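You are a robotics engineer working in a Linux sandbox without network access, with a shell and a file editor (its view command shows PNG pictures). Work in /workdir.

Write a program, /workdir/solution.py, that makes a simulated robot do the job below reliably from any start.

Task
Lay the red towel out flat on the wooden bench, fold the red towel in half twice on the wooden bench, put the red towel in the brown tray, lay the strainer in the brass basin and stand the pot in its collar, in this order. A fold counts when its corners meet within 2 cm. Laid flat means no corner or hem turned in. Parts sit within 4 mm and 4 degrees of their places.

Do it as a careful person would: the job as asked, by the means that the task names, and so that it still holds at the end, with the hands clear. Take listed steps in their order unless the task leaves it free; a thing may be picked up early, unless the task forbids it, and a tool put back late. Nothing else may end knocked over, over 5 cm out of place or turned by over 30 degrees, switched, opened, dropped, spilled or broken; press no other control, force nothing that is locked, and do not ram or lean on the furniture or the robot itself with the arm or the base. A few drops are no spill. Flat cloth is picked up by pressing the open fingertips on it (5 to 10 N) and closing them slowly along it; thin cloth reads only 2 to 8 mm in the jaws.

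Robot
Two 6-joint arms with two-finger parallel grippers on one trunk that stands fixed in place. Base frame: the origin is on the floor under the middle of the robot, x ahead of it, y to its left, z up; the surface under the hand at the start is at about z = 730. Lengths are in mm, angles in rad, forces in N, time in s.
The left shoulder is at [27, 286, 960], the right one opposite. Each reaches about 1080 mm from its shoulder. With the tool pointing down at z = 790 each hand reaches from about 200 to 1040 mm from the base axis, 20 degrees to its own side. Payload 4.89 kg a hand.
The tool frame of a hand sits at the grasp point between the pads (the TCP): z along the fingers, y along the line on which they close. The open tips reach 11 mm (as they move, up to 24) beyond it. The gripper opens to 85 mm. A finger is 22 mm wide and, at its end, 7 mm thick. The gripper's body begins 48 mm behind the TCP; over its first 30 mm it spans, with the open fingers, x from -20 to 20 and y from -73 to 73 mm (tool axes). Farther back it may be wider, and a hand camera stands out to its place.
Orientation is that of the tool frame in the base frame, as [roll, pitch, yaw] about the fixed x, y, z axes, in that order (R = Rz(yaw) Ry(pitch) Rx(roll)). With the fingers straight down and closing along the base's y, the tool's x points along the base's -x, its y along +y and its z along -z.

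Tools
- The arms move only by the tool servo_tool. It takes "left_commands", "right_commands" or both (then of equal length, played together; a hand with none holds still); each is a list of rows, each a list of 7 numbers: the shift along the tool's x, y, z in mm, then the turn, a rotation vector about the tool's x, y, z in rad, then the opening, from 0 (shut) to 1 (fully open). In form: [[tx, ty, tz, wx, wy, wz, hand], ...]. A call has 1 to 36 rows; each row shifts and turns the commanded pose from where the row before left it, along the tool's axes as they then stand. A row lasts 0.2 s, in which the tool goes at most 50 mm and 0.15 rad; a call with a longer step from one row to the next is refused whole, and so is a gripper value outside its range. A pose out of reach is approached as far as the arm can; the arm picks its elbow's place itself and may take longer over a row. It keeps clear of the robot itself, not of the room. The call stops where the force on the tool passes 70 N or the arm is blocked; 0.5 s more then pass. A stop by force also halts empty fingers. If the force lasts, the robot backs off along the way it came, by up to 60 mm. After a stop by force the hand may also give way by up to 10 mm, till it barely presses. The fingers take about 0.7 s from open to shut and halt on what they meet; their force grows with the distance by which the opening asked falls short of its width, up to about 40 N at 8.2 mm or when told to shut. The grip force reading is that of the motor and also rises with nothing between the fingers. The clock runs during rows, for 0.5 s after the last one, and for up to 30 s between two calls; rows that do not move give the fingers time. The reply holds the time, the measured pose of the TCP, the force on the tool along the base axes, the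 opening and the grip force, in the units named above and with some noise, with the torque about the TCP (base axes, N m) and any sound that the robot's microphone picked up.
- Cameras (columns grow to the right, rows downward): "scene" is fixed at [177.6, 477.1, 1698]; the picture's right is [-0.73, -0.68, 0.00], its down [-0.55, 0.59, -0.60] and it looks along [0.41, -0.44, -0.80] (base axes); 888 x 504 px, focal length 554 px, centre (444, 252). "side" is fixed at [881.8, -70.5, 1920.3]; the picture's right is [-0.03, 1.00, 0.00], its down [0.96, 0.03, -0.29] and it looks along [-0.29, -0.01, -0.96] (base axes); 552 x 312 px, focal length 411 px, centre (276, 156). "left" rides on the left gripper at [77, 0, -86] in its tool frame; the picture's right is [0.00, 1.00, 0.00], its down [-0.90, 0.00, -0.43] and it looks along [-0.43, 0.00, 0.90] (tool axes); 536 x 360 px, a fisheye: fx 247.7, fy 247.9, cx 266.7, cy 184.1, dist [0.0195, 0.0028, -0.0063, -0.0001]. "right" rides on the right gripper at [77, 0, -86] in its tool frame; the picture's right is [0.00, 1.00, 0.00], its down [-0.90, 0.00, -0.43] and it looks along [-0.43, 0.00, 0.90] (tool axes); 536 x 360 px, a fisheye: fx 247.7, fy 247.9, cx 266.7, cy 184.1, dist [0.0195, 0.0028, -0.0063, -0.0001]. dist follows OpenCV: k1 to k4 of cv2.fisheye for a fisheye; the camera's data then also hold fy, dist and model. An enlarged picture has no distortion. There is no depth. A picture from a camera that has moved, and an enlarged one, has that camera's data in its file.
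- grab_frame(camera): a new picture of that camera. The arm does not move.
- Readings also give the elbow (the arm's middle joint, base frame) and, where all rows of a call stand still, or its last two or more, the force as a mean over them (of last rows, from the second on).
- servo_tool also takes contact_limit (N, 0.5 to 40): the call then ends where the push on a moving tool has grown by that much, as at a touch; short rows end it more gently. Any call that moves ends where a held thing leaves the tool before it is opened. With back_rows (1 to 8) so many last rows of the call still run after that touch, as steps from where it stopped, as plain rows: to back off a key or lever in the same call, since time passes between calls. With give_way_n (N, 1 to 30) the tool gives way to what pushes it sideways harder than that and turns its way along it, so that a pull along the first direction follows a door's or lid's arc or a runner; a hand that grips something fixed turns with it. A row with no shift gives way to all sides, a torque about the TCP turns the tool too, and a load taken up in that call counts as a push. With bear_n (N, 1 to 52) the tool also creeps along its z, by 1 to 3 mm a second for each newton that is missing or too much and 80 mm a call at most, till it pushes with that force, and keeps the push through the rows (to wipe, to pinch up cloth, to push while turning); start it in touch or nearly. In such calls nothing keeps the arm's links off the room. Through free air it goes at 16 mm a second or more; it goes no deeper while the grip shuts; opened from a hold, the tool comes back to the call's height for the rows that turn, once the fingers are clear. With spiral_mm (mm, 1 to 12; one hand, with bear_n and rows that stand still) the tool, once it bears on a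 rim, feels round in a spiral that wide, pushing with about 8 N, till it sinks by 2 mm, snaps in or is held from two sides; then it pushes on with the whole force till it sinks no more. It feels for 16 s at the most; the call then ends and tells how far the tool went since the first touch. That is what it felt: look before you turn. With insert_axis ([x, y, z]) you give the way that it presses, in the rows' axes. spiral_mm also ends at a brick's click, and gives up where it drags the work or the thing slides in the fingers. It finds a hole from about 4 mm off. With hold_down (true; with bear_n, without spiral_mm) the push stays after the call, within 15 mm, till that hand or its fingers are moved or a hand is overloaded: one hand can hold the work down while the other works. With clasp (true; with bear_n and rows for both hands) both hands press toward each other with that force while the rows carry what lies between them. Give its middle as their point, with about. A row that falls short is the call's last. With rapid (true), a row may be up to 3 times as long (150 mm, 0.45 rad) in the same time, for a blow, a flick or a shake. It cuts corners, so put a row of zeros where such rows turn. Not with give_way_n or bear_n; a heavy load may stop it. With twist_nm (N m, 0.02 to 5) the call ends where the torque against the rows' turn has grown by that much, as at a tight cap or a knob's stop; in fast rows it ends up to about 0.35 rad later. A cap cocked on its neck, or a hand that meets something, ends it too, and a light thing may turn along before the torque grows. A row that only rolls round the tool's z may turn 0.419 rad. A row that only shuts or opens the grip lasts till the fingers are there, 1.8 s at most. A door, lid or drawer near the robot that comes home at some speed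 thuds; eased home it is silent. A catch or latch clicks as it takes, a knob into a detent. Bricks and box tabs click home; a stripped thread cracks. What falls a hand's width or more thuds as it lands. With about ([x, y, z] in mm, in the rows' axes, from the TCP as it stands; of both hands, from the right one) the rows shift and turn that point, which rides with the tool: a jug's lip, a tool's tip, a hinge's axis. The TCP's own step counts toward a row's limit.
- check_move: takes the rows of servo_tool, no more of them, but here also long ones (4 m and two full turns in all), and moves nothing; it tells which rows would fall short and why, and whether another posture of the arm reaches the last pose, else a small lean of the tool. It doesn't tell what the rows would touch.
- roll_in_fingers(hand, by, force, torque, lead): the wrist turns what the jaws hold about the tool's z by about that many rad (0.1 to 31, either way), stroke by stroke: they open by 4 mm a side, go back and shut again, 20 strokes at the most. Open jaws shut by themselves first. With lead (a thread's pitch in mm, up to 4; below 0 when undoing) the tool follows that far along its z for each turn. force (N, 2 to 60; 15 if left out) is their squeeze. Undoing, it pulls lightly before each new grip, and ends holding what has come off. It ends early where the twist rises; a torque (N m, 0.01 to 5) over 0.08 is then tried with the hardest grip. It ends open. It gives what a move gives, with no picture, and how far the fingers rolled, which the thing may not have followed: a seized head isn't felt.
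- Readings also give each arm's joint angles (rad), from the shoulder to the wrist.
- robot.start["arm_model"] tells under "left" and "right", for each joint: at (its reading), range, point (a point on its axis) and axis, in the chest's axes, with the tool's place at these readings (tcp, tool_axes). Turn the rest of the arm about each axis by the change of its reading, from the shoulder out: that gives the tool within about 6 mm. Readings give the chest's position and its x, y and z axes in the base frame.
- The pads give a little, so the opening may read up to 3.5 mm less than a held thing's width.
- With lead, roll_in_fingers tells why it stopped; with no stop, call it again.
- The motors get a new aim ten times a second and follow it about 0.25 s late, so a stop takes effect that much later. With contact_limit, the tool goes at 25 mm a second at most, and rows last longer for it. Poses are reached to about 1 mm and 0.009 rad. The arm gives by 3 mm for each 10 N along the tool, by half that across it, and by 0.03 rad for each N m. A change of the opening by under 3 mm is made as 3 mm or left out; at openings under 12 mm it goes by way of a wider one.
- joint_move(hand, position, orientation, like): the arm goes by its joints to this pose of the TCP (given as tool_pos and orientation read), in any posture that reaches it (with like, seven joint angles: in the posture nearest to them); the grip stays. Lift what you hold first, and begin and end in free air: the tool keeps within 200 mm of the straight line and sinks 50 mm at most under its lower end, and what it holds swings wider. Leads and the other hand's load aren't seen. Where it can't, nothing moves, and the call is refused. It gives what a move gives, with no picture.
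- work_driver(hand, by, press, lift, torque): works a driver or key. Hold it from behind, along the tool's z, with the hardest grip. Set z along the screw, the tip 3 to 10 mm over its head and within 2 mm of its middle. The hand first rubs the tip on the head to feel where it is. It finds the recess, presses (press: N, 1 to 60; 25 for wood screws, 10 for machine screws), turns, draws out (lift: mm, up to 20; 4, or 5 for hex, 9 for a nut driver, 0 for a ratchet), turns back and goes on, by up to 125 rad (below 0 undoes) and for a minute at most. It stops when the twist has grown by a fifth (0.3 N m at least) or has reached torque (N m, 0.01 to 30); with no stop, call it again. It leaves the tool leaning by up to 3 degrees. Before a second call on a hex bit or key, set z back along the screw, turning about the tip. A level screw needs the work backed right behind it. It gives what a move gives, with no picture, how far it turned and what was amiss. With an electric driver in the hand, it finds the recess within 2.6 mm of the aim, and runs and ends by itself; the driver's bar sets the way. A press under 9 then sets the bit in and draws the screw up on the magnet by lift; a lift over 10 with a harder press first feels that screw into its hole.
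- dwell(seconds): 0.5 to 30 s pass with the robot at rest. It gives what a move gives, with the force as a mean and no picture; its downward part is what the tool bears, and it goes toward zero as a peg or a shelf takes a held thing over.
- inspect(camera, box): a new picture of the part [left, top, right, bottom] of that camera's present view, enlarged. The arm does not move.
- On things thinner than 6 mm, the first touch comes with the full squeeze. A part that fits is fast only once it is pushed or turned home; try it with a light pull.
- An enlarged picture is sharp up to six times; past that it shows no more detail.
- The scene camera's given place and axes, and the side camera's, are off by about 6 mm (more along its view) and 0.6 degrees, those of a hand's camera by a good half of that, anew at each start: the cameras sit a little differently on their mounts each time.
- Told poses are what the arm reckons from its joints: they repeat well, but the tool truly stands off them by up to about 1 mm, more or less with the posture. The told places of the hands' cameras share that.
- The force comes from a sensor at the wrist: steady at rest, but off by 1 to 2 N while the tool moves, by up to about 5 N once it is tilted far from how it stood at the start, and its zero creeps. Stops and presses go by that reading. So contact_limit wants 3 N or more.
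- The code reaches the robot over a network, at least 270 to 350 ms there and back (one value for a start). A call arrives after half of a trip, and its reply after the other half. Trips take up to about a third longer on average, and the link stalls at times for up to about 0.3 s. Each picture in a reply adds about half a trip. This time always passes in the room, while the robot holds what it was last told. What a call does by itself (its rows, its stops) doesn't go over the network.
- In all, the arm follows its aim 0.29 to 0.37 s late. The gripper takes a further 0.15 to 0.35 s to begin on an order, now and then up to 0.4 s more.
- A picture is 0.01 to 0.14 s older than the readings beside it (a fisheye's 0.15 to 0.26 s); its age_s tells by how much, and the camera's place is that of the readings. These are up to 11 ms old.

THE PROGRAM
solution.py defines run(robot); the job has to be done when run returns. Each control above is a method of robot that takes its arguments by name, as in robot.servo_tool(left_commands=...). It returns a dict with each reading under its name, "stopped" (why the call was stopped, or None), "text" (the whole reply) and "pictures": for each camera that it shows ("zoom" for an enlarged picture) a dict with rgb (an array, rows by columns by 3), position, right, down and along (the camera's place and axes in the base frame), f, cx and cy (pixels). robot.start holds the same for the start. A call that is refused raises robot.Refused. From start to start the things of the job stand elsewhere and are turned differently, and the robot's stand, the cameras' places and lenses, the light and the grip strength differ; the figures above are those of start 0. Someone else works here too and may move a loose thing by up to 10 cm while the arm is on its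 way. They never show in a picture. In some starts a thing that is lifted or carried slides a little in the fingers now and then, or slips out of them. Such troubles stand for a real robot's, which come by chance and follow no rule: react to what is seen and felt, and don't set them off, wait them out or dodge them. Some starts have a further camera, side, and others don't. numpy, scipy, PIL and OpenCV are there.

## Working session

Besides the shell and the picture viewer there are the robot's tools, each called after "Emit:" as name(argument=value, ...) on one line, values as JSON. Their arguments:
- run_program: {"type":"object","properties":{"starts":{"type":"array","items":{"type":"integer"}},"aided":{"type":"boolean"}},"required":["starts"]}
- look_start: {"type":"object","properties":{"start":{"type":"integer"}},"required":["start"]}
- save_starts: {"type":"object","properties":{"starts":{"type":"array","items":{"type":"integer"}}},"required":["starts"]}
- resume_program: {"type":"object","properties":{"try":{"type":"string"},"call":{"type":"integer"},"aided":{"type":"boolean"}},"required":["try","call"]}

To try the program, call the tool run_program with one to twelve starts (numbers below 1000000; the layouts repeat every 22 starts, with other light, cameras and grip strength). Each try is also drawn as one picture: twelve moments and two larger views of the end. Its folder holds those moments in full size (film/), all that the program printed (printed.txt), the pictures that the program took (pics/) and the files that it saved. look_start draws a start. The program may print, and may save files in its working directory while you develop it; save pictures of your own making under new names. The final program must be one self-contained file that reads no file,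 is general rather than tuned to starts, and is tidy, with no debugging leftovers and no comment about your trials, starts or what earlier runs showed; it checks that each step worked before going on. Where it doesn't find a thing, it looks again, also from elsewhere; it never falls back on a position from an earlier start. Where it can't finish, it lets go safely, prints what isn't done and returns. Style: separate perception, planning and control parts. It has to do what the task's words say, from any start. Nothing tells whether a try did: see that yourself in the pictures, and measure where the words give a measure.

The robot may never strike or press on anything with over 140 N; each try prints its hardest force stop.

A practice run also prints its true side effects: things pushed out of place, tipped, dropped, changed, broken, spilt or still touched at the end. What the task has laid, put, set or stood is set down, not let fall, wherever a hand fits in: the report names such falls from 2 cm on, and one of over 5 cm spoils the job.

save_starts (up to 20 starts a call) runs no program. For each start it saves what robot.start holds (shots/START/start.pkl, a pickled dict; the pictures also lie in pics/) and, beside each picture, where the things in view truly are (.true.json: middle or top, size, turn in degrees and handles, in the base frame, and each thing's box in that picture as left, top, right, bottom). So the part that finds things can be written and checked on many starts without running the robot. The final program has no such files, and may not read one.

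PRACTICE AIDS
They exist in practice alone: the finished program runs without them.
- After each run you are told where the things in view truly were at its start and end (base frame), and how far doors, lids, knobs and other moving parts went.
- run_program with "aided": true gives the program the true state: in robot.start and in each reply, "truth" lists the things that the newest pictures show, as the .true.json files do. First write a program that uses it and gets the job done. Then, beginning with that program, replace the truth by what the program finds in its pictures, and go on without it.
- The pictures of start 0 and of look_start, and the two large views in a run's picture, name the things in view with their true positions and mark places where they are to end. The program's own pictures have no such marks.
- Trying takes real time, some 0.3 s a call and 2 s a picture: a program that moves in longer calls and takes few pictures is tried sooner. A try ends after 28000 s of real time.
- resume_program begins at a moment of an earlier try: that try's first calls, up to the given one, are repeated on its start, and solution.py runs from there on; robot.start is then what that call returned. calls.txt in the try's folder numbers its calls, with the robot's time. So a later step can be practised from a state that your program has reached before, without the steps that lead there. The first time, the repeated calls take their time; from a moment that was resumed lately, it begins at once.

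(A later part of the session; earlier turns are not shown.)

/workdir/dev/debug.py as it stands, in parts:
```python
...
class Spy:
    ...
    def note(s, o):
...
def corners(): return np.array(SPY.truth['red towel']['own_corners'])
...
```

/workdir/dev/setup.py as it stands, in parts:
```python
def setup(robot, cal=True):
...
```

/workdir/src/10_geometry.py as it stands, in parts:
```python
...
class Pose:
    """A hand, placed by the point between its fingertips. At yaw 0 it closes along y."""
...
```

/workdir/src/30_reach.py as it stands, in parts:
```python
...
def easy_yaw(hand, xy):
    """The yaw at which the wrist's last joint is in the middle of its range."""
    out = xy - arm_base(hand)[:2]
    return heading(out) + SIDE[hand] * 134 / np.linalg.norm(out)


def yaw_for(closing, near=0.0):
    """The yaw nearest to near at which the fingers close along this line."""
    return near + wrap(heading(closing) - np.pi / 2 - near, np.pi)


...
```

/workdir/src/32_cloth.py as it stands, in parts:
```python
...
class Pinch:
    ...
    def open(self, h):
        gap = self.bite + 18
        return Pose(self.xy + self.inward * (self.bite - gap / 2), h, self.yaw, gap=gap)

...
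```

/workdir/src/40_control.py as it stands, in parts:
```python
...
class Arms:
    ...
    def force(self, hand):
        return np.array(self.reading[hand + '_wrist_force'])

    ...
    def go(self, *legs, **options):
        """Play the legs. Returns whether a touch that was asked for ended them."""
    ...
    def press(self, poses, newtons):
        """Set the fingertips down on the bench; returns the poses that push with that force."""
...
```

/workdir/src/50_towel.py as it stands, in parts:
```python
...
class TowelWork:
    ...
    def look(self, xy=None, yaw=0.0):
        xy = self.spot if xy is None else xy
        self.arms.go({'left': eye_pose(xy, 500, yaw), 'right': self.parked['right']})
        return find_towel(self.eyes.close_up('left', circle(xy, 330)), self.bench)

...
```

```bash
cd /workdir && cat src/22_towel.py src/30_reach.py src/32_cloth.py
```

```text
# ---------------------------------------------------------------------------
# Perception: the towel
# ---------------------------------------------------------------------------

def towel_mask(view):
    """The red checks and the pale stripes round them, or None where there are none."""
    light, red, yellow = view.wood()
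    checks = view.morph(view.seen & (view.red > red + 0.42) & (view.yellow < yellow - 0.17), cv2.MORPH_OPEN, 2)
    stripes = view.morph(checks, cv2.MORPH_CLOSE, 12) & ~checks
    if checks.sum() * view.res ** 2 < 1000 or not stripes.any():
        return None
    pale = view.yellow < yellow + 0.6 * (np.median(view.yellow[stripes]) - yellow)
    lit = view.light + view.red > light + red - 1.2
    mask = checks | (pale & lit & view.seen & view.morph(checks, cv2.MORPH_DILATE, 24))
    mask = view.morph(view.morph(mask, cv2.MORPH_OPEN, 1), cv2.MORPH_CLOSE, 2)
    labels, count = ndimage.label(view.morph(ndimage.binary_fill_holes(mask), cv2.MORPH_OPEN, 2))
    return labels == 1 + np.argmax(ndimage.sum(checks, labels, range(1, count + 1)))


@dataclass
class Tip:
    """A point of the outline that juts out. hems: how well each of its sides follows the weave."""
    index: int
    xy: np.ndarray
    sides: np.ndarray
    hems: np.ndarray

    @property
    def inward(self):
        return unit(self.sides.sum(0))

    @property
    def angle(self):
        return float(np.arccos(np.clip(self.sides[0] @ self.sides[1], -1, 1)))

    @property
    def cornerness(self):
        return float(self.hems.mean() * np.exp(-((self.angle - np.pi / 2) / 0.45) ** 2))


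class Towel:
    """The towel as seen from above. The outline has a point for each mm."""

    def __init__(self, view, mask):
        self.view, self.mask = view, mask
        self.share = mask.sum() * view.res ** 2 / (LONG * SHORT)
        self.middle = view.xy[mask].mean(0)
        self.whole = not (mask & ~ndimage.binary_erosion(view.seen, iterations=3)).any()
        rings = cv2.findContours(mask.astype(np.uint8), cv2.RETR_EXTERNAL, cv2.CHAIN_APPROX_NONE)[0]
        ring = ndimage.gaussian_filter1d(view.place(max(rings, key=len)[:, 0, ::-1]), 1.5, axis=0, mode='wrap')
        ring = np.vstack([ring, ring[:1]])
        run = np.r_[0, np.cumsum(np.linalg.norm(np.diff(ring, axis=0), axis=1))]
        self.outline = np.stack([np.interp(np.arange(0, run[-1]), run, axis) for axis in ring.T], 1)
        along_x, along_y = np.gradient(view.red)
        slope = (along_x + 1j * along_y) * view.morph(mask, cv2.MORPH_ERODE, 3)
        self.contrast = np.abs(slope) ** 2
        self.weave = self.contrast * np.exp(4j * np.angle(slope))
        self.tips = self.find_tips()

    def follows_weave(self, points, way):
        """1 where the checks at these points run along way or across it, -1 where on the bias."""
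        weave = self.view.sample(self.weave, points).sum() / (self.view.sample(self.contrast, points).sum() + 1e-9)
        return float((weave * np.exp(-4j * heading(way))).real)

    def find_tips(self):
        ring = self.outline @ [1, 1j]
        bend = np.mean([np.angle((np.roll(ring, -k) - ring) * np.conj(ring - np.roll(ring, k))) for k in (12, 28)], 0)
        tips = []
        for index in np.flatnonzero((bend == ndimage.maximum_filter1d(bend, 41, mode='wrap')) & (bend > 0.5)):
            sides, hems = [], []
            for sign in (-1, 1):
                points = self.outline[(index + sign * np.arange(5, 40)) % len(ring)]
                way = unit(points[-8:].mean(0) - points[:8].mean(0))
                sides.append(way)
                hems.append(self.follows_weave(points[:, None] + np.outer(np.arange(4, 18), sign * perp(way)), way))
            tips.append(Tip(index, self.outline[index], np.array(sides), np.array(hems)))
        return tips


def find_towel(picture, bench, res=1.0):
    view = Map(picture, bench.low + 3, bench.high - 3, res)
    mask = towel_mask(view) if view.seen.any() else None
    return None if mask is None else Towel(view, mask)


# ---------------------------------------------------------------------------
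# Planning: reach
# ---------------------------------------------------------------------------

def arm_base(hand):
    return np.array([60.0, 420.0 * SIDE[hand], 960.0])


def wrist_place(hand, pose):
    """How far out and how far up from the shoulder the forearm must end for this pose."""
    along = pose.axes()[:, 2]
    wrist = pose.tcp() - 242 * along - arm_base(hand)
    out = direction(heading(wrist) + SIDE[hand] * np.arcsin(min(1.0, 134 / np.hypot(*wrist[:2]))))
    end = wrist - 100 * unit(np.cross(along, [*perp(out), 0]))
    return end[:2] @ out, end[2]


def overreach(hand, pose):
    """1 where the pose is too far for the arm, -1 where it is too near, else 0."""
    out, up = wrist_place(hand, pose)
    return int(np.hypot(out, up) > 805) - int(out < 170)


def within_reach(hand, pose):
    """The same fingertip place, with the hand leant as little as brings it into reach."""
    out = unit(pose.xy - arm_base(hand)[:2])
    for _ in range(25):
        excess = overreach(hand, pose)
        if not excess:
            break
        pose = pose.tipped(0.05 * excess * out)
    return pose


def easy_yaw(hand, xy):
    """The yaw at which the wrist's last joint is in the middle of its range."""
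    out = xy - arm_base(hand)[:2]
    return heading(out) + SIDE[hand] * 134 / np.linalg.norm(out)


def yaw_for(closing, near=0.0):
    """The yaw nearest to near at which the fingers close along this line."""
    return near + wrap(heading(closing) - np.pi / 2 - near, np.pi)


def eye_pose(xy, height, yaw=0.0):
    """A pose whose camera is right above xy, with the fingers out of the way."""
    pose = Pose(np.zeros(2), 0.0, yaw, -0.12 * direction(yaw))
    return pose.shifted(np.array([*xy, BENCH_Z + height]) - pose.camera())


# ---------------------------------------------------------------------------
# Planning: the towel
# ---------------------------------------------------------------------------

TRAIL = 0.6


@dataclass
class Leg:
    """A straight move of one or both hands, in rows of at most step mm, and no fewer than rows."""
    goals: dict
    step: float = 44.0
    rows: int = 1


def alter(poses, **changes):
    return {hand: pose.but(**changes) for hand, pose in poses.items()}


@dataclass(frozen=True)
class Pinch:
    """One finger stands on the cloth, bite mm inward of xy; the other sweeps the edge up to it."""
    xy: np.ndarray
    inward: np.ndarray
    bite: float = 30.0
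    yaw: float = 0.0

    def turned(self, near):
        return replace(self, yaw=yaw_for(self.inward, near))

    def open(self, h):
        gap = self.bite + 18
        return Pose(self.xy + self.inward * (self.bite - gap / 2), h, self.yaw, gap=gap)

    def shut(self, h):
        return Pose(self.xy + self.inward * self.bite, h, self.yaw, gap=0.0)


def corner_pinch(corner, hem, side, bite=27.0, inset=4.0):
    """A pinch along the side hem of a corner, so that the pads end up in line with the other hem."""
    return Pinch(corner + inset * hem, side, bite)


def hem_pinch(tip, other):
    """How to take this tip so as to hang the towel from it and the other."""
    if tip.cornerness < 0.35:
        return Pinch(tip.xy, tip.inward)
    side, hem = sorted(tip.sides, key=lambda way: way @ (other.xy - tip.xy))
    return corner_pinch(tip.xy, hem, side)


def best_hem(towel):
    """The two tips most likely to be the ends of one hem, a long one if possible, or None."""
    best, best_score = None, -np.inf
    for pair in combinations(towel.tips, 2):
        a, b = (tip.xy for tip in pair)
        worse, better = sorted(max(tip.cornerness, 0) for tip in pair)
        if better < 0.35 or not 260 < dist(a, b) < 435:
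            continue
        band = np.linspace(a, b, 100)[:, None] + np.outer(np.arange(-25, 26, 2), perp(unit(b - a)))
        weave = towel.follows_weave(band, b - a)
        score = 0.5 * better + worse + weave - abs(dist(a, b) - LONG) / 200
        if weave > 0.3 and score > best_score:
            best, best_score = pair, score
    return best


def far_ends(towel):
    return max(combinations(towel.tips, 2), key=lambda pair: dist(pair[0].xy, pair[1].xy))


def trail_path(hand, spot):
    """Hang the towel from one hand and draw it out along the bench; its tail is then a corner."""
    way = np.array([0.0, SIDE[hand]])
    top = Pose(spot - 300 * way, 520, 0.0, -way, 0.0)
    return [Leg({hand: top}), Leg({hand: top}, rows=2),
            Leg({hand: top.but(xy=spot - 200 * way, h=440)}, step=30),
            Leg({hand: top.but(xy=spot + 245 * way, h=12, lean=-TRAIL * way)}, step=35)]


class Spread:
    """Hang the towel between both hands and lay it down toward the robot."""

    def __init__(self, pinches, spot):
        self.spot = spot
        given = dict(zip(HANDS, sorted(pinches, key=lambda pinch: -pinch.xy[1])))
        turn = wrap(np.pi / 2 - heading(given['left'].xy - given['right'].xy))
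        self.pinches, self.hanging, self.landing = {}, {}, {}
        for hand, pinch in given.items():
            link = unit(given[OTHER[hand]].xy - pinch.xy)
            twist = turn + wrap(heading(facing(perp(link), pinch.inward)) - heading(pinch.inward))
            slant = -SIDE[hand] * np.clip(np.arcsin(pinch.inward @ link), 0, 1.0)
            self.pinches[hand] = pinch.turned(easy_yaw(hand, pinch.xy) - twist / 2)
            yaw = self.pinches[hand].yaw + twist
            self.hanging[hand] = Pose(spot, 0.0, yaw, (0.0, 0.8 * slant), 0.0)
            self.landing[hand] = Pose(spot, 0.0, yaw + slant, TRAIL * direction(slant), 0.0)

    def both(self, poses, x, h, span):
        return {hand: pose.but(xy=self.spot + [x, SIDE[hand] * span / 2], h=h) for hand, pose in poses.items()}

    def raised(self):
        span = dist(*(pinch.shut(0).xy for pinch in self.pinches.values()))
        return Leg(self.both(self.hanging, 60, 340, max(span - 30, 200)))

    def stretched(self):
        return Leg(self.both(self.hanging, 60, 340, 525), step=4)

    def laid(self, span):
        drop = np.clip(LONG * SHORT / (span + 10), 240, LONG)
        x, span = -drop / 2, span - 12
        return [Leg(self.both(self.hanging, x + drop + 90, drop + 35, span)),
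                Leg(self.both(self.hanging, x + drop + 10, drop - 15, span), step=25),
                Leg(self.both(self.landing, x + 25, 22, span), step=30),
                Leg(self.both(self.landing, x, 10, span), step=20)]
```

```bash
cd /workdir && cat src/40_control.py src/42_eyes.py src/50_towel.py
```

```text
# ---------------------------------------------------------------------------
# Control
# ---------------------------------------------------------------------------

class Trouble(Exception):
    """A step did not go as planned."""


class Arms:
    def __init__(self, robot):
        self.robot = robot
        self.reading = robot.start
        self.aim = {}
        for hand in HANDS:
            xy = np.array(self.reading[hand + '_tool_pos'][:2])
            self.aim[hand] = Pose(xy, 0.0, easy_yaw(hand, xy), gap=min(self.opening(hand), FULL_GAP))

    def opening(self, hand):
        return self.reading[hand + '_finger_gap']

    def force(self, hand):
        return np.array(self.reading[hand + '_wrist_force'])

    def pose(self, hand):
        axes = Rotation.from_euler('xyz', self.reading[hand + '_orientation']).as_matrix()
        tcp = np.array(self.reading[hand + '_tool_pos'])
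        pose = self.aim[hand].but(yaw=easy_yaw(hand, tcp[:2])).with_axes(axes)
        return pose.shifted(tcp - pose.tcp())

    def poses(self, hands=HANDS):
        return {hand: self.pose(hand) for hand in hands}

    def waypoints(self, legs):
        way = {hand: [self.pose(hand)] for hand in HANDS if any(hand in leg.goals for leg in legs)}
        for leg in legs:
            ends = {hand: (poses[-1], within_reach(hand, leg.goals[hand]) if hand in leg.goals else poses[-1])
                    for hand, poses in way.items()}
            count = leg.rows
            for start, goal in ends.values():
                change = goal.vector() - start.vector()
                count = max(count, np.linalg.norm(change[:3]) / leg.step, dist(start.tcp(), goal.tcp()) / 45,
                            (abs(change[3]) + np.hypot(*change[4:6])) / 0.14)
            count = int(np.ceil(count))
            for hand, (start, goal) in ends.items():
                way[hand] += [start.toward(goal, (k + 1) / count) for k in range(count)]
        return way

    @staticmethod
    def row(start, goal):
        back = start.axes().T
        turn = Rotation.from_matrix(back @ goal.axes()).as_rotvec()
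        opening = 0.0 if goal.squeeze else np.clip(goal.gap / FULL_GAP, 0, 1)
        return [float(v) for v in (*back @ (goal.tcp() - start.tcp()), *turn, opening)]

    def go(self, *legs, **options):
        """Play the legs. Returns whether a touch that was asked for ended them."""
        way = self.waypoints([leg if isinstance(leg, Leg) else Leg(leg) for leg in legs])
        for first in range(0, max(map(len, way.values())) - 1, 36):
            part = {hand: poses[first:first + 37] for hand, poses in way.items()}
            rows = {hand + '_commands': list(map(self.row, poses, poses[1:])) for hand, poses in part.items()}
            try:
                self.reading = self.robot.servo_tool(**rows, **options)
            except self.robot.Refused as refusal:
                raise Trouble(f'a move was refused: {refusal}') from refusal
            stopped = self.reading['stopped']
            short = 'out of reach' in self.reading['text']
            self.aim.update({hand: poses[0 if stopped or short else -1] for hand, poses in part.items()})
            if stopped and 'as much as was asked' in stopped:
                return True
            if short or (stopped and 'spiral_mm' not in options):
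                raise Trouble(stopped or 'a pose was out of reach')
        return False

    def press(self, poses, newtons):
        """Set the fingertips down on the bench; returns the poses that push with that force."""
        free = {hand: self.force(hand)[2] for hand in poses}
        self.go(Leg(alter(poses, h=12), step=30), Leg(alter(poses, h=0.5), step=6))
        return {hand: pose.but(h=self.pose(hand).h + 0.3 * (self.force(hand)[2] - free[hand] - newtons))
                for hand, pose in poses.items()}


class Eyes:
    """The hand cameras. mount holds how far each sits off its told place: a shift, then a turn."""

    def __init__(self, robot, arms):
        self.robot, self.arms = robot, arms
        self.mount = {hand: np.zeros(6) for hand in HANDS}

    def frame(self, hand):
        return remounted(self.robot.grab_frame(camera=hand)['pictures'][hand], self.mount[hand])

    def close_up(self, hand, points):
        """An enlarged picture that takes in these points."""
        pose, lens = self.arms.pose(hand), self.robot.start['pictures'][hand]
        right, down, along = np.array([[0, 1, 0], [-0.9, 0, -0.43], [-0.43, 0, 0.9]]) @ pose.axes().T
        pixels = project(dict(lens, position=pose.camera(), right=right, down=down, along=along), points)
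        size = np.array(lens['rgb'].shape[1::-1])
        low = np.clip(pixels.min(0), [60, 0], size - [120, 60])
        high = np.clip(pixels.max(0), low + 60, size - [60, 0])
        reply = self.robot.inspect(camera=hand, box=[int(v) for v in (*low, *high)])
        return remounted(reply['pictures']['zoom'], self.mount[hand])


# ---------------------------------------------------------------------------
# The job: the towel
# ---------------------------------------------------------------------------

class TowelWork:
    def __init__(self, arms, eyes, bench, spot):
        self.arms, self.eyes, self.bench, self.spot = arms, eyes, bench, spot
        self.parked = {hand: Pose(spot + [-60, SIDE[hand] * 470], 250) for hand in HANDS}

    def look(self, xy=None, yaw=0.0):
        xy = self.spot if xy is None else xy
        self.arms.go({'left': eye_pose(xy, 500, yaw), 'right': self.parked['right']})
        return find_towel(self.eyes.close_up('left', circle(xy, 330)), self.bench)

    def holding(self, hands):
        return all(self.arms.opening(hand) > 1.0 for hand in hands)

    def let_go(self, hands):
        poses = alter(self.arms.poses(hands), gap=24.0)
        self.arms.go(Leg(poses, rows=3), {hand: pose.shifted(-70 * pose.axes()[:, 2]) for hand, pose in poses.items()})

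    def take(self, pinches):
        arms = self.arms
        above = {hand: pinch.open(110) for hand, pinch in pinches.items()}
        arms.go(above)
        down = arms.press(above, 8)
        arms.go(down, Leg({hand: pinch.shut(down[hand].h) for hand, pinch in pinches.items()}, rows=8),
                {hand: pinch.shut(8) for hand, pinch in pinches.items()})
        if not self.holding(pinches):
            self.let_go(pinches)
            raise Trouble('the cloth was not caught')

    def trail(self, tip):
        pinch = Pinch(tip.xy, tip.inward).turned(0.0)
        hand = 'right' if overreach('left', pinch.shut(0)) > 0 else 'left'
        self.take({hand: pinch})
        self.arms.go({hand: pinch.shut(120)}, *trail_path(hand, self.spot))
        self.let_go([hand])

    def spread(self, pinches):
        arms, plan = self.arms, Spread(pinches, self.spot)
        self.take(plan.pinches)
        arms.go(alter(arms.poses(), h=90), plan.raised())
        arms.go(plan.stretched(), contact_limit=4)
        arms.go(*plan.laid(dist(arms.pose('left').xy, arms.pose('right').xy)))
        self.let_go(HANDS)
```

```bash
cd /workdir && cat dev/mk.sh dev/debug.py dev/setup.py dev/e16.py dev/e17.py dev/show.py dev/mont.py dev/last.sh
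```

```text
#!/bin/bash
cd /workdir; cat src/*.py "$@" dev/debug.py > solution.py; python3 -m py_compile solution.py

# ---- development hooks ----
import pickle, time
class Spy:
    def __init__(s, robot):
        s.r = robot; s.start = robot.start; s.Refused = robot.Refused; s.n = 0; s.truth = {}; s.state = robot.start; s.tag = ''; s.log = open('log.txt', 'w'); s.t0 = time.time(); s.note(robot.start)
    def note(s, o):
        for t in o.get('truth') or []: s.truth[t['name']] = t
        if 'left_tool_pos' in o: s.state = o
        for k, p in (o.get('pictures') or {}).items():
            if o is s.start: break
            s.n += 1
            pickle.dump(dict(p, truth=dict(s.truth), state={k: v for k, v in s.state.items() if k not in ('pictures', 'truth')}), open(f'p{s.n:03d}_{s.tag}.pkl', 'wb'))
            t = s.truth.get('red towel', {})
            s.say(f'pic {s.n} {s.tag}', np.array(t.get('own_corners', []), int).tolist(), t.get('lies_open'), t.get('top_z'))
        return o
    def say(s, *a): print(*a, file=s.log, flush=True)
    def __getattr__(s, name):
        def call(**k):
            o = s.note(getattr(s.r, name)(**k))
            if name == 'servo_tool':
                ex = ' | '.join(l[:260] for l in o['text'].split('\n') if not l.startswith(('left_', 'right_', 'time', 'chest', 'left joints', 'right joints', 'truth')))
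                s.say(f"  [{time.time()-s.t0:.0f}] t={o['time']}", *[f"{h[0]} {np.round(np.array(o[h+'_tool_pos'])-[0,0,730],1).tolist()} F{o[h+'_wrist_force']} g{o[h+'_finger_gap']}" for h in HANDS if h+'_commands' in k], ex)
            return o
        return call
_run = run
def run(robot):
    global SPY
    SPY = Spy(robot)
    _run(SPY)
def corners(): return np.array(SPY.truth['red towel']['own_corners'])
def pic(cam, box=None, tag=''):
    SPY.tag = tag
    o = SPY.grab_frame(camera=cam) if box is None else SPY.inspect(camera=cam, box=[int(v) for v in box])
    return next(iter(o['pictures'].values()))
def setup(robot, cal=True):
    a = Arms(robot); eyes = Eyes(robot, a); T = SPY.truth
    if 'wooden bench' not in T: pic('left', None, 'cal')
    bx, by, _ = T['wooden bench']['top']; bench = Bench([bx, by]-BENCH_SIZE/2, [bx, by]+BENCH_SIZE/2)
    W = np.array([max(bench.low[0]+230, 580), np.clip(0, by+200, by+340)])
    w = TowelWork(a, eyes, bench, W)
    c = np.array(T['red towel']['centre'][:2]) if 'red towel' in T else np.array([bx-100, by+430])
    if cal:
        SPY.tag = 'cal'
        t1, t2 = w.look(c, -np.pi/2), w.look(c, np.pi/2)
        off = (t2.middle-t1.middle)/2; R = a.pose('left').axes() @ np.array([[0, 1, 0], [-0.9, 0, -0.43], [-0.43, 0, 0.9]]).T
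        eyes.mount['left'][:3] = R.T @ [*-off, 0]; SPY.truth['mount'] = eyes.mount
    SPY.tag = 'look'
    return w, c
def run(robot):
    w, c = setup(robot); t = w.look(c); n = 0
    for k in range(7):
        try:
            hem = best_hem(t); ends = far_ends(t)
            if hem: SPY.tag = 'hem'; n += 1; w.spread([hem_pinch(*hem), hem_pinch(*hem[::-1])])
            elif dist(ends[0].xy, ends[1].xy) > 425: SPY.tag = 'ends'; w.spread([Pinch(e.xy, e.inward) for e in ends])
            else: SPY.tag = 'kite'; w.trail(max(t.tips, key=lambda q: dist(q.xy, t.middle if k == 0 else w.spot+[0, 245])+150*max(0, q.cornerness-.15)))
        except Trouble as e: print(SPY.tag, e); SPY.tag += 'X'
        t = w.look()
        if n >= 2 and t.share > .85: break
def run(robot):
    w, c = setup(robot, False); a = w.arms; w.look(); K = corners()[:, :2]
    K = K[np.argsort(K[:, 0])]; near, far = K[:2][np.argsort(-K[:2, 1])], K[2:][np.argsort(-K[2:, 1])]
    def pin(hand, xy):
        P = {hand: Pose(xy, 100, SIDE[hand]*-1.57, gap=0)}; return P
    def sweep(hand, pinxy, pts, h, yaw):
        P = pin(OTHER[hand], pinxy); S = Pose(pts[0], 100, yaw, gap=0); P[hand] = S
        a.go(P); a.go(Leg(alter(P, h=12), step=30), Leg({hand: S.but(h=h), OTHER[hand]: P[OTHER[hand]].but(h=-1)}, step=6), *[Leg({hand: S.but(xy=p, h=h)}, step=12) for p in pts[1:]])
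        print(a.force(hand), a.force(OTHER[hand]))
        a.go(alter(a.poses(), h=100))
    # under-roll at far right: press and drag inward
    f = far[1]
    P = {'right': Pose(f+[12, 8], 100, 1.57, gap=0), 'left': w.parked['left']}; a.go(P); D = a.press({'right': P['right']}, 5)
    a.go(D); pic('right', [167, 110, 367, 260], 'z'); a.go(Leg({'right': D['right'].shifted([-45, 0, 0])}, step=8)); pic('right', [167, 110, 367, 260], 'z')
    a.go({'right': a.pose('right').but(h=80)}); w.look(); print(corners().tolist())
    n = near[0]
    sweep('left', n+[190, -20], [n+[45, -12], n+[-45, -12]], 2.0, -1.57); w.look(); print(corners().tolist())
    sweep('right', n+[-12, -10], [n+[45, -170], n+[-8, -170], n+[-8, -430]], 2.0, 1.57); w.look(); print(corners().tolist())
import sys,glob,os,pickle
for f in sorted(glob.glob('/workdir/src/*.py')): exec(open(f).read())
sys.path.insert(0,'/workdir/dev')
from mont import mont
def load(f):
    p=pickle.load(open(f,'rb')); T=p['truth']; b=np.array(T['wooden bench']['top'][:2])
    if 'mount' in T: p=remounted(p,T['mount']['left'])
    return p,T,Bench(b-BENCH_SIZE/2,b+BENCH_SIZE/2)
def draw(f, half=270, extra=None):
    p,T,bench=load(f); t=find_towel(p,bench)
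    im=t.view.rgb[...,::-1].copy(); px=lambda q: tuple(int(round(v)) for v in (np.array(q[:2])-t.view.low)[::-1])
    cv2.polylines(im,[np.round((t.outline-t.view.low)[:,::-1]).astype(np.int32)],True,(255,255,0),1)
    tw=T.get('red towel',{})
    for i,k in enumerate(tw.get('own_corners',[])): cv2.circle(im,px(k),7,(255,0,0) if i%2 else (255,0,255),2)
    for k in t.tips:
        cv2.circle(im,px(k.xy),3,(0,255,0),-1); cv2.putText(im,f'{k.hems[0]*10:.0f},{k.hems[1]*10:.0f}'.replace('-0','0'),px(k.xy-k.inward*22+[6,-16]),0,.6,(0,0,0),2)
    if extra: extra(im,px,t,bench)
    c=px((t.outline.min(0)+t.outline.max(0))/2)
    return cv2.getRectSubPix(im,(2*half,int(1.7*half)),c), f"{f.split('/')[-2][4:]} {os.path.basename(f)[1:-4]} a{t.share*100:.0f} o{tw.get('lies_open')} z{tw.get('top_z',730)-730:.0f}"
if __name__=='__main__':
    r=[draw(f) for f in sys.argv[3:]]
    cv2.imwrite('/workdir/dev/m.png',mont([x[0] for x in r],int(sys.argv[1]),int(sys.argv[2]),labels=[x[1] for x in r]))
import sys,cv2,numpy as np,pickle,os
def load(f):
    if f.endswith('.pkl'): return pickle.load(open(f,'rb'))['rgb'][...,::-1].copy()
    return cv2.imread(f)
def mont(ims,nc,w,h=None,labels=None):
    h=h or int(w*ims[0].shape[0]/ims[0].shape[1]); out=[]
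    for k,i in enumerate(ims):
        if i.ndim==2: i=cv2.cvtColor(i,cv2.COLOR_GRAY2BGR)
        s=min(w/i.shape[1],h/i.shape[0]); j=cv2.resize(i,(int(i.shape[1]*s),int(i.shape[0]*s)),interpolation=cv2.INTER_AREA if s<1 else cv2.INTER_CUBIC)
        c=np.zeros((h,w,3),np.uint8); c[:j.shape[0],:j.shape[1]]=j
        if labels: cv2.putText(c,labels[k],(3,14),0,.45,(0,0,0),3); cv2.putText(c,labels[k],(3,14),0,.45,(255,255,0),1)
        out.append(c)
    while len(out)%nc: out.append(out[0]*0)
    return np.vstack([np.hstack(out[i:i+nc]) for i in range(0,len(out),nc)])
if __name__=='__main__':
    nc=int(sys.argv[1]); wh=[int(v) for v in sys.argv[2].split('x')]; fs=sys.argv[3:]
    cv2.imwrite('/workdir/dev/m.png',mont([load(f) for f in fs],nc,*wh,**({'h':None} if len(wh)==1 else {}),labels=[os.path.basename(f)[:-4] for f in fs]))
#!/bin/bash
# usage: last.sh N cols size
cd /workdir; ds=$(ls -d runs/* | tail -$1); python3 dev/mont.py $2 $3 $(for d in $ds; do ls $d/p0*${4}*.pkl; done); date
```

Emit:
resume_program(try="019_start0", call=40, aided=true)

```text
start 0: the program crashed; ended at 125 s after 1 calls; force stops 0; side effects: none; picture: runs/020_start0/film.png
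truly, at the start (base frame, mm): red towel middle [654.0, 333.0, 752.0], its own corners [[706.0, 233.0, 731.0], [629.0, 354.0, 731.0], [566.0, 313.0, 731.0], [742.0, 354.0, 731.0]], 20% lying open; wooden bench top [728.0, -120.0, 730.0], turned 90.0 degrees; towel tray top [451.0, -402.0, 735.0], turned -88.0 degrees; brass basin middle [680.0, -301.0, 755.0], turned -90.0 degrees; brass strainer middle [707.0, -528.0, 744.0], turned 36.0 degrees; brass water pot middle [827.0, -356.0, 783.0], turned 158.0 degrees; brown tray middle [451.0, -402.0, 741.0], turned -88.0 degrees; camera rig leaflet middle [467.0, -1044.0, 1213.0], turned -90.0 degrees
truly, at the end (base frame, mm): red towel middle [548.0, 84.0, 732.0], its own corners [[434.0, -130.0, 740.0], [432.0, 272.0, 733.0], [653.0, 301.0, 731.0], [642.0, -109.0, 731.0]], 85% lying open; wooden bench top [728.0, -120.0, 730.0], turned 90.0 degrees; towel tray top [451.0, -402.0, 735.0], turned -88.0 degrees; brass basin middle [680.0, -301.0, 755.0], turned -90.0 degrees; brass strainer middle [707.0, -528.0, 744.0], turned 36.0 degrees; brass water pot middle [827.0, -356.0, 783.0], turned 158.0 degrees; brown tray middle [451.0, -402.0, 741.0], turned -88.0 degrees; reed mat middle [728.0, -385.0, 732.0], turned -90.0 degrees
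Traceback (most recent call last):
  File "solution.py", line 650, in run
    _run(SPY)
    ~~~~^^^^^
  File "solution.py", line 604, in run
    w, c = setup(robot, False); a = w.arms; w.look(); K = corners()[:, :2]
                                            ~~~~~~^^
  File "solution.py", line 553, in look
    return find_towel(self.eyes.close_up('left', circle(xy, 330)), self.bench)
                      ~~~~~~~~~~~~~~~~~~^^^^^^^^^^^^^^^^^^^^^^^^^
  File "solution.py", line 531, in close_up
    pose, lens = self.arms.pose(hand), self.robot.start['pictures'][hand]
                                       ~~~~~~~~~~~~~~~~~~~~~~~~~~~~^^^^^^
KeyError: 'left'
```

```bash
cd /workdir && python3 - <<'E'
s=open('dev/debug.py').read()
s=s.replace("s.note(robot.start)\n","""s.note(robot.start)
        for cam in ('left', 'right', 'scene'):
            if cam not in s.start.setdefault('pictures', {}):
                o = robot.grab_frame(camera=cam); s.start['pictures'].update(o['pictures'])
                for t in o.get('truth') or []: s.truth[t['name']] = t
        if 'left_tool_pos' not in s.start:
            o = robot.dwell(seconds=.5); s.start.update({k: v for k, v in o.items() if k != 'pictures'})
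""",1)
open('dev/debug.py','w').write(s)
E
dev/mk.sh dev/setup.py dev/e17.py
```

```text
(no output)
```

Emit:
resume_program(try="019_start0", call=40, aided=true)

```text
start 0: the program crashed; ended at 167 s after 21 calls; force stops 1, the hardest at 70 N; side effects: gamchha is still touched; picture: runs/021_start0/film.png
truly, at the start (base frame, mm): red towel middle [654.0, 333.0, 752.0], its own corners [[706.0, 233.0, 731.0], [629.0, 354.0, 731.0], [566.0, 313.0, 731.0], [742.0, 354.0, 731.0]], 20% lying open; wooden bench top [728.0, -120.0, 730.0], turned 90.0 degrees; towel tray top [451.0, -402.0, 735.0], turned -88.0 degrees; brass basin middle [680.0, -301.0, 755.0], turned -90.0 degrees; brass strainer middle [707.0, -528.0, 744.0], turned 36.0 degrees; brass water pot middle [827.0, -356.0, 783.0], turned 158.0 degrees; brown tray middle [451.0, -402.0, 741.0], turned -88.0 degrees; camera rig leaflet middle [467.0, -1044.0, 1213.0], turned -90.0 degrees
truly, at the end (base frame, mm): red towel middle [493.0, 58.0, 735.0], its own corners [[388.0, -146.0, 746.0], [385.0, 229.0, 734.0], [548.0, 278.0, 731.0], [597.0, -110.0, 731.0]], 72% lying open; wooden bench top [728.0, -120.0, 730.0], turned 90.0 degrees; towel tray top [451.0, -402.0, 735.0], turned -88.0 degrees; brass basin middle [680.0, -301.0, 755.0], turned -90.0 degrees; brass strainer middle [707.0, -528.0, 744.0], turned 36.0 degrees; brass water pot middle [827.0, -356.0, 783.0], turned 158.0 degrees; brown tray middle [451.0, -402.0, 741.0], turned -88.0 degrees
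[[433.0, -130.0, 741.0], [435.0, 272.0, 733.0], [656.0, 295.0, 731.0], [597.0, -106.0, 731.0]]
[ 1.4 -1.2  1.1] [-0.8 -0.9  4.8]
[[445.0, -123.0, 737.0], [395.0, 272.0, 744.0], [652.0, 296.0, 731.0], [597.0, -106.0, 731.0]]
Traceback (most recent call last):
  File "solution.py", line 656, in run
    _run(SPY)
    ~~~~^^^^^
  File "solution.py", line 620, in run
    sweep('right', n+[-12, -10], [n+[45, -170], n+[-8, -170], n+[-8, -430]], 2.0, 1.57); w.look(); print(corners().tolist())
    ~~~~~^^^^^^^^^^^^^^^^^^^^^^^^^^^^^^^^^^^^^^^^^^^^^^^^^^^^^^^^^^^^^^^^^^^^^^^^^^^^^^
  File "solution.py", line 610, in sweep
    a.go(P); a.go(Leg(alter(P, h=12), step=30), Leg({hand: S.but(h=h), OTHER[hand]: P[OTHER[hand]].but(h=-1)}, step=6), *[Leg({hand: S.but(xy=p, h=h)}, step=12) for p in pts[1:]])
             ~~~~^^^^^^^^^^^^^^^^^^^^^^^^^^^^^^^^^^^^^^^^^^^^^^^^^^^^^^^^^^^^^^^^^^^^^^^^^^^^^^^^^^^^^^^^^^^^^^^^^^^^^^^^^^^^^^^^^^^^^^^^^^^^^^^^^^^^^^^^^^^^^^^^^^^^^^^^^^^^^^^^^^
  File "solution.py", line 508, in go
    raise Trouble(stopped or 'a pose was out of reach')
<run_path>.Trouble: stopped in row 18 (left hand): the force on the tool passed its limit at 70 N (the readings are from after the stop); the commanded pose is now the measured one
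```

```bash
cd /workdir && cat runs/021_start0/log.txt | cut -c1-220; python3 dev/mont.py 3 520x520 runs/021_start0/p0*.pkl
```

```text
  [5] t=125.0 l [646.8, 80.1, 405.5] F[0.7, -0.5, -1.0] g85.1 r [519.3, -389.7, 260.9] F[0.3, -0.2, 0.2] g85.1 
pic 1 look [[434, -130, 740], [432, 272, 733], [653, 301, 731], [642, -109, 731]] 0.85 745.0
  [11] t=130.3 l [521.8, 548.9, 258.9] F[0.2, -0.4, -0.4] g85.1 r [654.8, -100.9, 124.1] F[0.3, -0.1, -0.3] g0.0 
  [16] t=132.4 r [654.1, -101.8, 26.6] F[-0.8, -0.9, 5.1] g0.0 
  [19] t=133.5 r [653.9, -101.4, 26.6] F[0.4, -1.9, 4.3] g0.0 
pic 2 z [[435, -130, 741], [432, 272, 733], [653, 301, 731], [642, -109, 730]] 0.84 745.0
  [27] t=136.2 r [610.2, -100.9, 26.7] F[1.7, 0.4, 4.1] g0.0 
pic 3 z [[433, -130, 741], [435, 272, 733], [656, 295, 731], [598, -108, 730]] 0.79 752.0
  [34] t=138.1 r [608.8, -100.2, 102.0] F[0.3, 0.0, 0.1] g0.0 
  [37] t=141.4 l [643.5, 77.7, 404.7] F[0.5, -0.3, -1.3] g85.1 r [518.9, -390.7, 260.5] F[0.6, 0.1, -0.2] g85.1 
pic 4 z [[433, -130, 741], [435, 272, 733], [656, 295, 731], [597, -106, 731]] 0.8 752.0
  [43] t=146.7 l [477.1, 262.3, 124.1] F[0.9, -0.7, -0.4] g0.0 r [621.2, 253.1, 123.0] F[-0.1, -0.3, -0.1] g0.0 
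  [56] t=151.3 l [387.0, 260.1, 25.6] F[1.4, -1.2, 1.1] g0.0 r [623.1, 251.4, 25.5] F[-0.8, -0.9, 4.8] g0.0 
  [61] t=152.9 l [386.8, 260.7, 124.1] F[-0.5, -0.1, -1.3] g0.0 r [623.2, 251.0, 122.1] F[0.9, 0.1, -0.2] g0.0 
  [65] t=157.2 l [646.3, 79.7, 404.4] F[0.4, -0.8, -0.4] g85.1 r [519.0, -390.2, 258.7] F[0.2, 0.3, -0.6] g84.8 
pic 5 z [[445, -123, 737], [395, 272, 744], [652, 296, 731], [597, -106, 731]] 0.8 753.0
  [73] t=162.5 l [418.2, 260.7, 125.9] F[0.5, -0.2, -0.1] g0.0 r [477.4, 101.6, 123.9] F[0.1, 0.7, 0.4] g0.0 
  [86] t=166.8 l [419.4, 262.1, 24.2] F[0.1, 1.3, 2.1] g0.0 r [424.8, 45.6, 26.4] F[0.7, 0.0, 0.2] g0.0 stops so far: 1, the hardest at 70 N | stopped in row 18 (left hand): the force on the tool passed its limit at 70 N
```

View /workdir/dev/m.png

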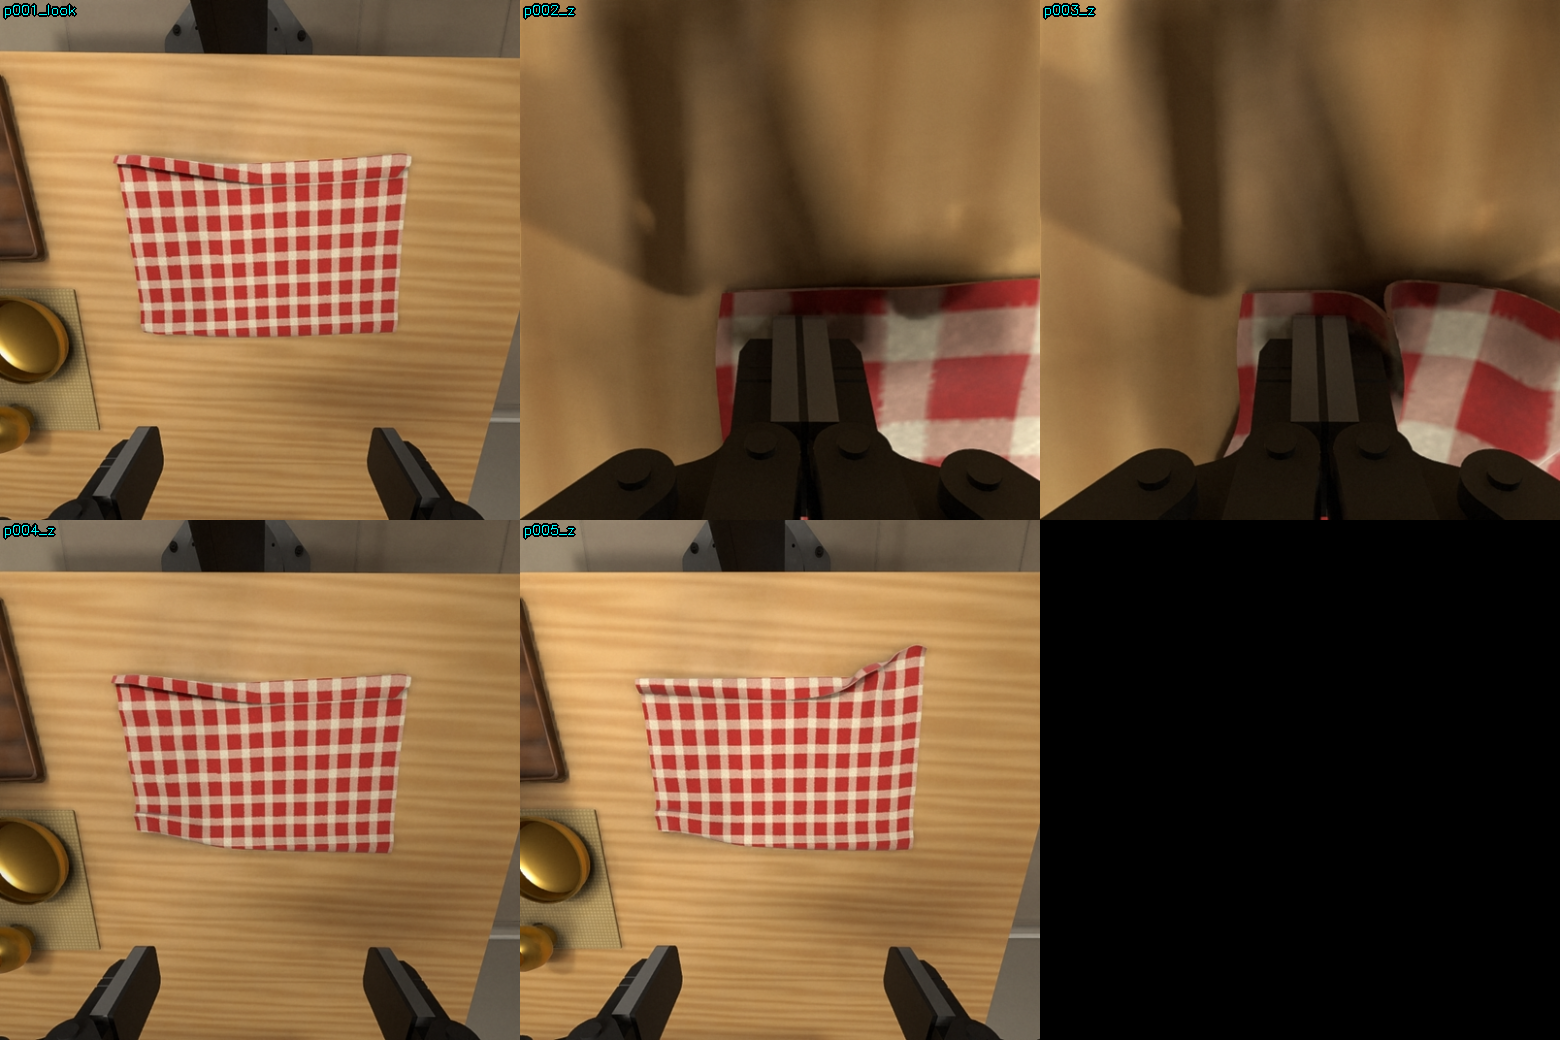

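```bash
cd /workdir && ls runs/021_start0/film; tail -2 runs/021_start0/log.txt; python3 dev/mont.py 2 760x440 $(ls runs/021_start0/film/* | tail -2)
```

```text
00_122s.png
01_124s.png
02_124s.png
03_130s.png
04_138s.png
05_138s.png
06_147s.png
07_147s.png
08_157s.png
09_167s.png
10_167s.png
11_167s.png
  [73] t=162.5 l [418.2, 260.7, 125.9] F[0.5, -0.2, -0.1] g0.0 r [477.4, 101.6, 123.9] F[0.1, 0.7, 0.4] g0.0 
  [86] t=166.8 l [419.4, 262.1, 24.2] F[0.1, 1.3, 2.1] g0.0 r [424.8, 45.6, 26.4] F[0.7, 0.0, 0.2] g0.0 stops so far: 1, the hardest at 70 N | stopped in row 18 (left hand): the force on the tool passed its limit at 70 N (the readings are from after the stop); the commanded pose is now the measured one
```

View /workdir/dev/m.png

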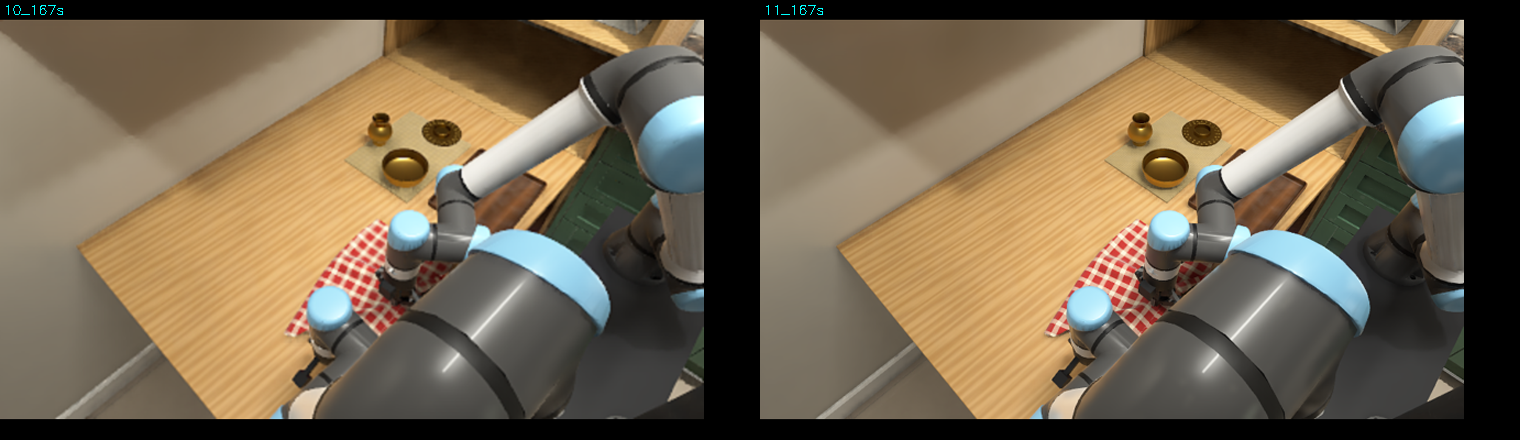

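```bash
cd /workdir && cat > dev/e18.py <<'E'
def stroke(a, hand, edge, n, depth=48, c=0.7, F=8, g1=76):
    s = edge - n*depth; yaw = yaw_for(n, easy_yaw(hand, edge))
    def at(g, h):
        ang = c/(g+14) + 0.03*F*(g/2+7)/1000
        return Pose(s+n*g/2, h+(g/2+7)*ang, yaw, n*ang, g)
    a.go({hand: at(0, 45)}); h = a.press({hand: at(0, 0)}, F)[hand].h - at(0, 0).h
    a.go({hand: at(0, h)}, *[{hand: at(g, h)} for g in np.linspace(14, g1, 10)])
    f = a.force(hand)
    a.go({hand: at(g1, 45)})
    return f
def run(robot):
    w, c = setup(robot, False); a = w.arms; t = w.look(); K = corners()[:, :2]
    y0, y1 = t.outline[:, 1].min(), t.outline[:, 1].max()
    def edge(y): o = t.outline[abs(t.outline[:, 1]-y) < 2]; return o[np.argmin(o[:, 0])]
    for part in np.linspace(y1-14, y0+14, 8).reshape(2, 4):
        for y in part: print(stroke(a, 'left', edge(y), np.array([-1., 0])))
        t = w.look(); print(corners().tolist())
E
dev/mk.sh dev/setup.py dev/e18.py
```

```text
(no output)
```

Emit:
resume_program(try="019_start0", call=40, aided=true)

```text
start 0: the program ran to its end; ended at 202 s after 41 calls; force stops 0; side effects: none; picture: runs/022_start0/film.png
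truly, at the start (base frame, mm): red towel middle [654.0, 333.0, 752.0], its own corners [[706.0, 233.0, 731.0], [629.0, 354.0, 731.0], [566.0, 313.0, 731.0], [742.0, 354.0, 731.0]], 20% lying open; wooden bench top [728.0, -120.0, 730.0], turned 90.0 degrees; towel tray top [451.0, -402.0, 735.0], turned -88.0 degrees; brass basin middle [680.0, -301.0, 755.0], turned -90.0 degrees; brass strainer middle [707.0, -528.0, 744.0], turned 36.0 degrees; brass water pot middle [827.0, -356.0, 783.0], turned 158.0 degrees; brown tray middle [451.0, -402.0, 741.0], turned -88.0 degrees; camera rig leaflet middle [467.0, -1044.0, 1213.0], turned -90.0 degrees
truly, at the end (base frame, mm): red towel middle [543.0, 84.0, 732.0], its own corners [[417.0, -132.0, 744.0], [403.0, 273.0, 742.0], [650.0, 300.0, 731.0], [642.0, -109.0, 731.0]], 92% lying open; wooden bench top [728.0, -120.0, 730.0], turned 90.0 degrees; towel tray top [451.0, -402.0, 735.0], turned -88.0 degrees; brass basin middle [680.0, -301.0, 755.0], turned -90.0 degrees; brass strainer middle [707.0, -528.0, 744.0], turned 36.0 degrees; brass water pot middle [827.0, -356.0, 783.0], turned 158.0 degrees; brown tray middle [451.0, -402.0, 741.0], turned -88.0 degrees; reed mat middle [728.0, -385.0, 732.0], turned -90.0 degrees
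[ 1.4 -0.7  0.8]
[ 1.4 -0.2  1. ]
[2.4 0.4 3.9]
[ 3.1 -0.9  7.4]
[[425.0, -129.0, 748.0], [403.0, 273.0, 742.0], [650.0, 301.0, 731.0], [642.0, -109.0, 731.0]]
[1.6 0.8 4.8]
[ 1.3 -0.5  6.4]
[ 0.2 -0.5  4.2]
[1.1 0.6 6. ]
[[417.0, -132.0, 744.0], [403.0, 273.0, 742.0], [650.0, 300.0, 731.0], [642.0, -109.0, 731.0]]
```

```bash
cd /workdir && cat runs/022_start0/log.txt | cut -c1-120 | head -16; python3 dev/mont.py 3 520x520 runs/022_start0/p0*.pkl
```

```text
  [6] t=125.0 l [646.8, 80.1, 405.5] F[0.3, -0.4, -1.0] g85.1 r [519.3, -389.7, 260.9] F[0.0, -0.2, 0.0] g85.1 
pic 1 look [[434, -130, 740], [432, 272, 733], [653, 301, 731], [642, -109, 731]] 0.85 745.0
  [11] t=129.3 l [467.4, 282.6, 68.9] F[0.4, -0.5, -0.5] g0.0 
  [14] t=131.1 l [468.7, 283.0, 25.3] F[-2.0, 0.6, 10.6] g0.0 
  [23] t=134.3 l [429.1, 283.3, 16.6] F[1.4, -0.7, 0.8] g76.7 
  [25] t=135.5 l [428.6, 283.6, 58.5] F[-0.5, 0.0, -1.0] g76.7 
  [26] t=136.8 l [470.0, 228.8, 70.2] F[-0.2, -0.6, -0.6] g0.0 
  [29] t=138.6 l [471.2, 229.5, 25.6] F[-1.1, 0.0, 9.5] g0.0 
  [38] t=141.8 l [430.7, 229.5, 16.4] F[1.4, -0.2, 1.0] g76.7 
  [40] t=142.9 l [429.9, 229.6, 58.5] F[0.0, -0.7, -0.9] g76.7 
  [42] t=144.3 l [475.6, 172.0, 68.9] F[-0.5, -0.3, -0.9] g0.0 
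  [44] t=146.1 l [474.2, 173.5, 25.4] F[-0.5, -0.5, 3.5] g0.0 
  [53] t=149.2 l [435.5, 171.8, 15.9] F[2.4, 0.4, 3.9] g76.4 
  [56] t=150.4 l [435.3, 173.6, 58.2] F[-0.4, -0.3, -1.3] g75.9 
  [57] t=151.8 l [476.2, 114.7, 68.9] F[-0.4, 0.3, -0.4] g0.0 
  [62] t=154.4 l [476.7, 114.9, 25.7] F[0.5, 0.1, 2.5] g0.0 
```

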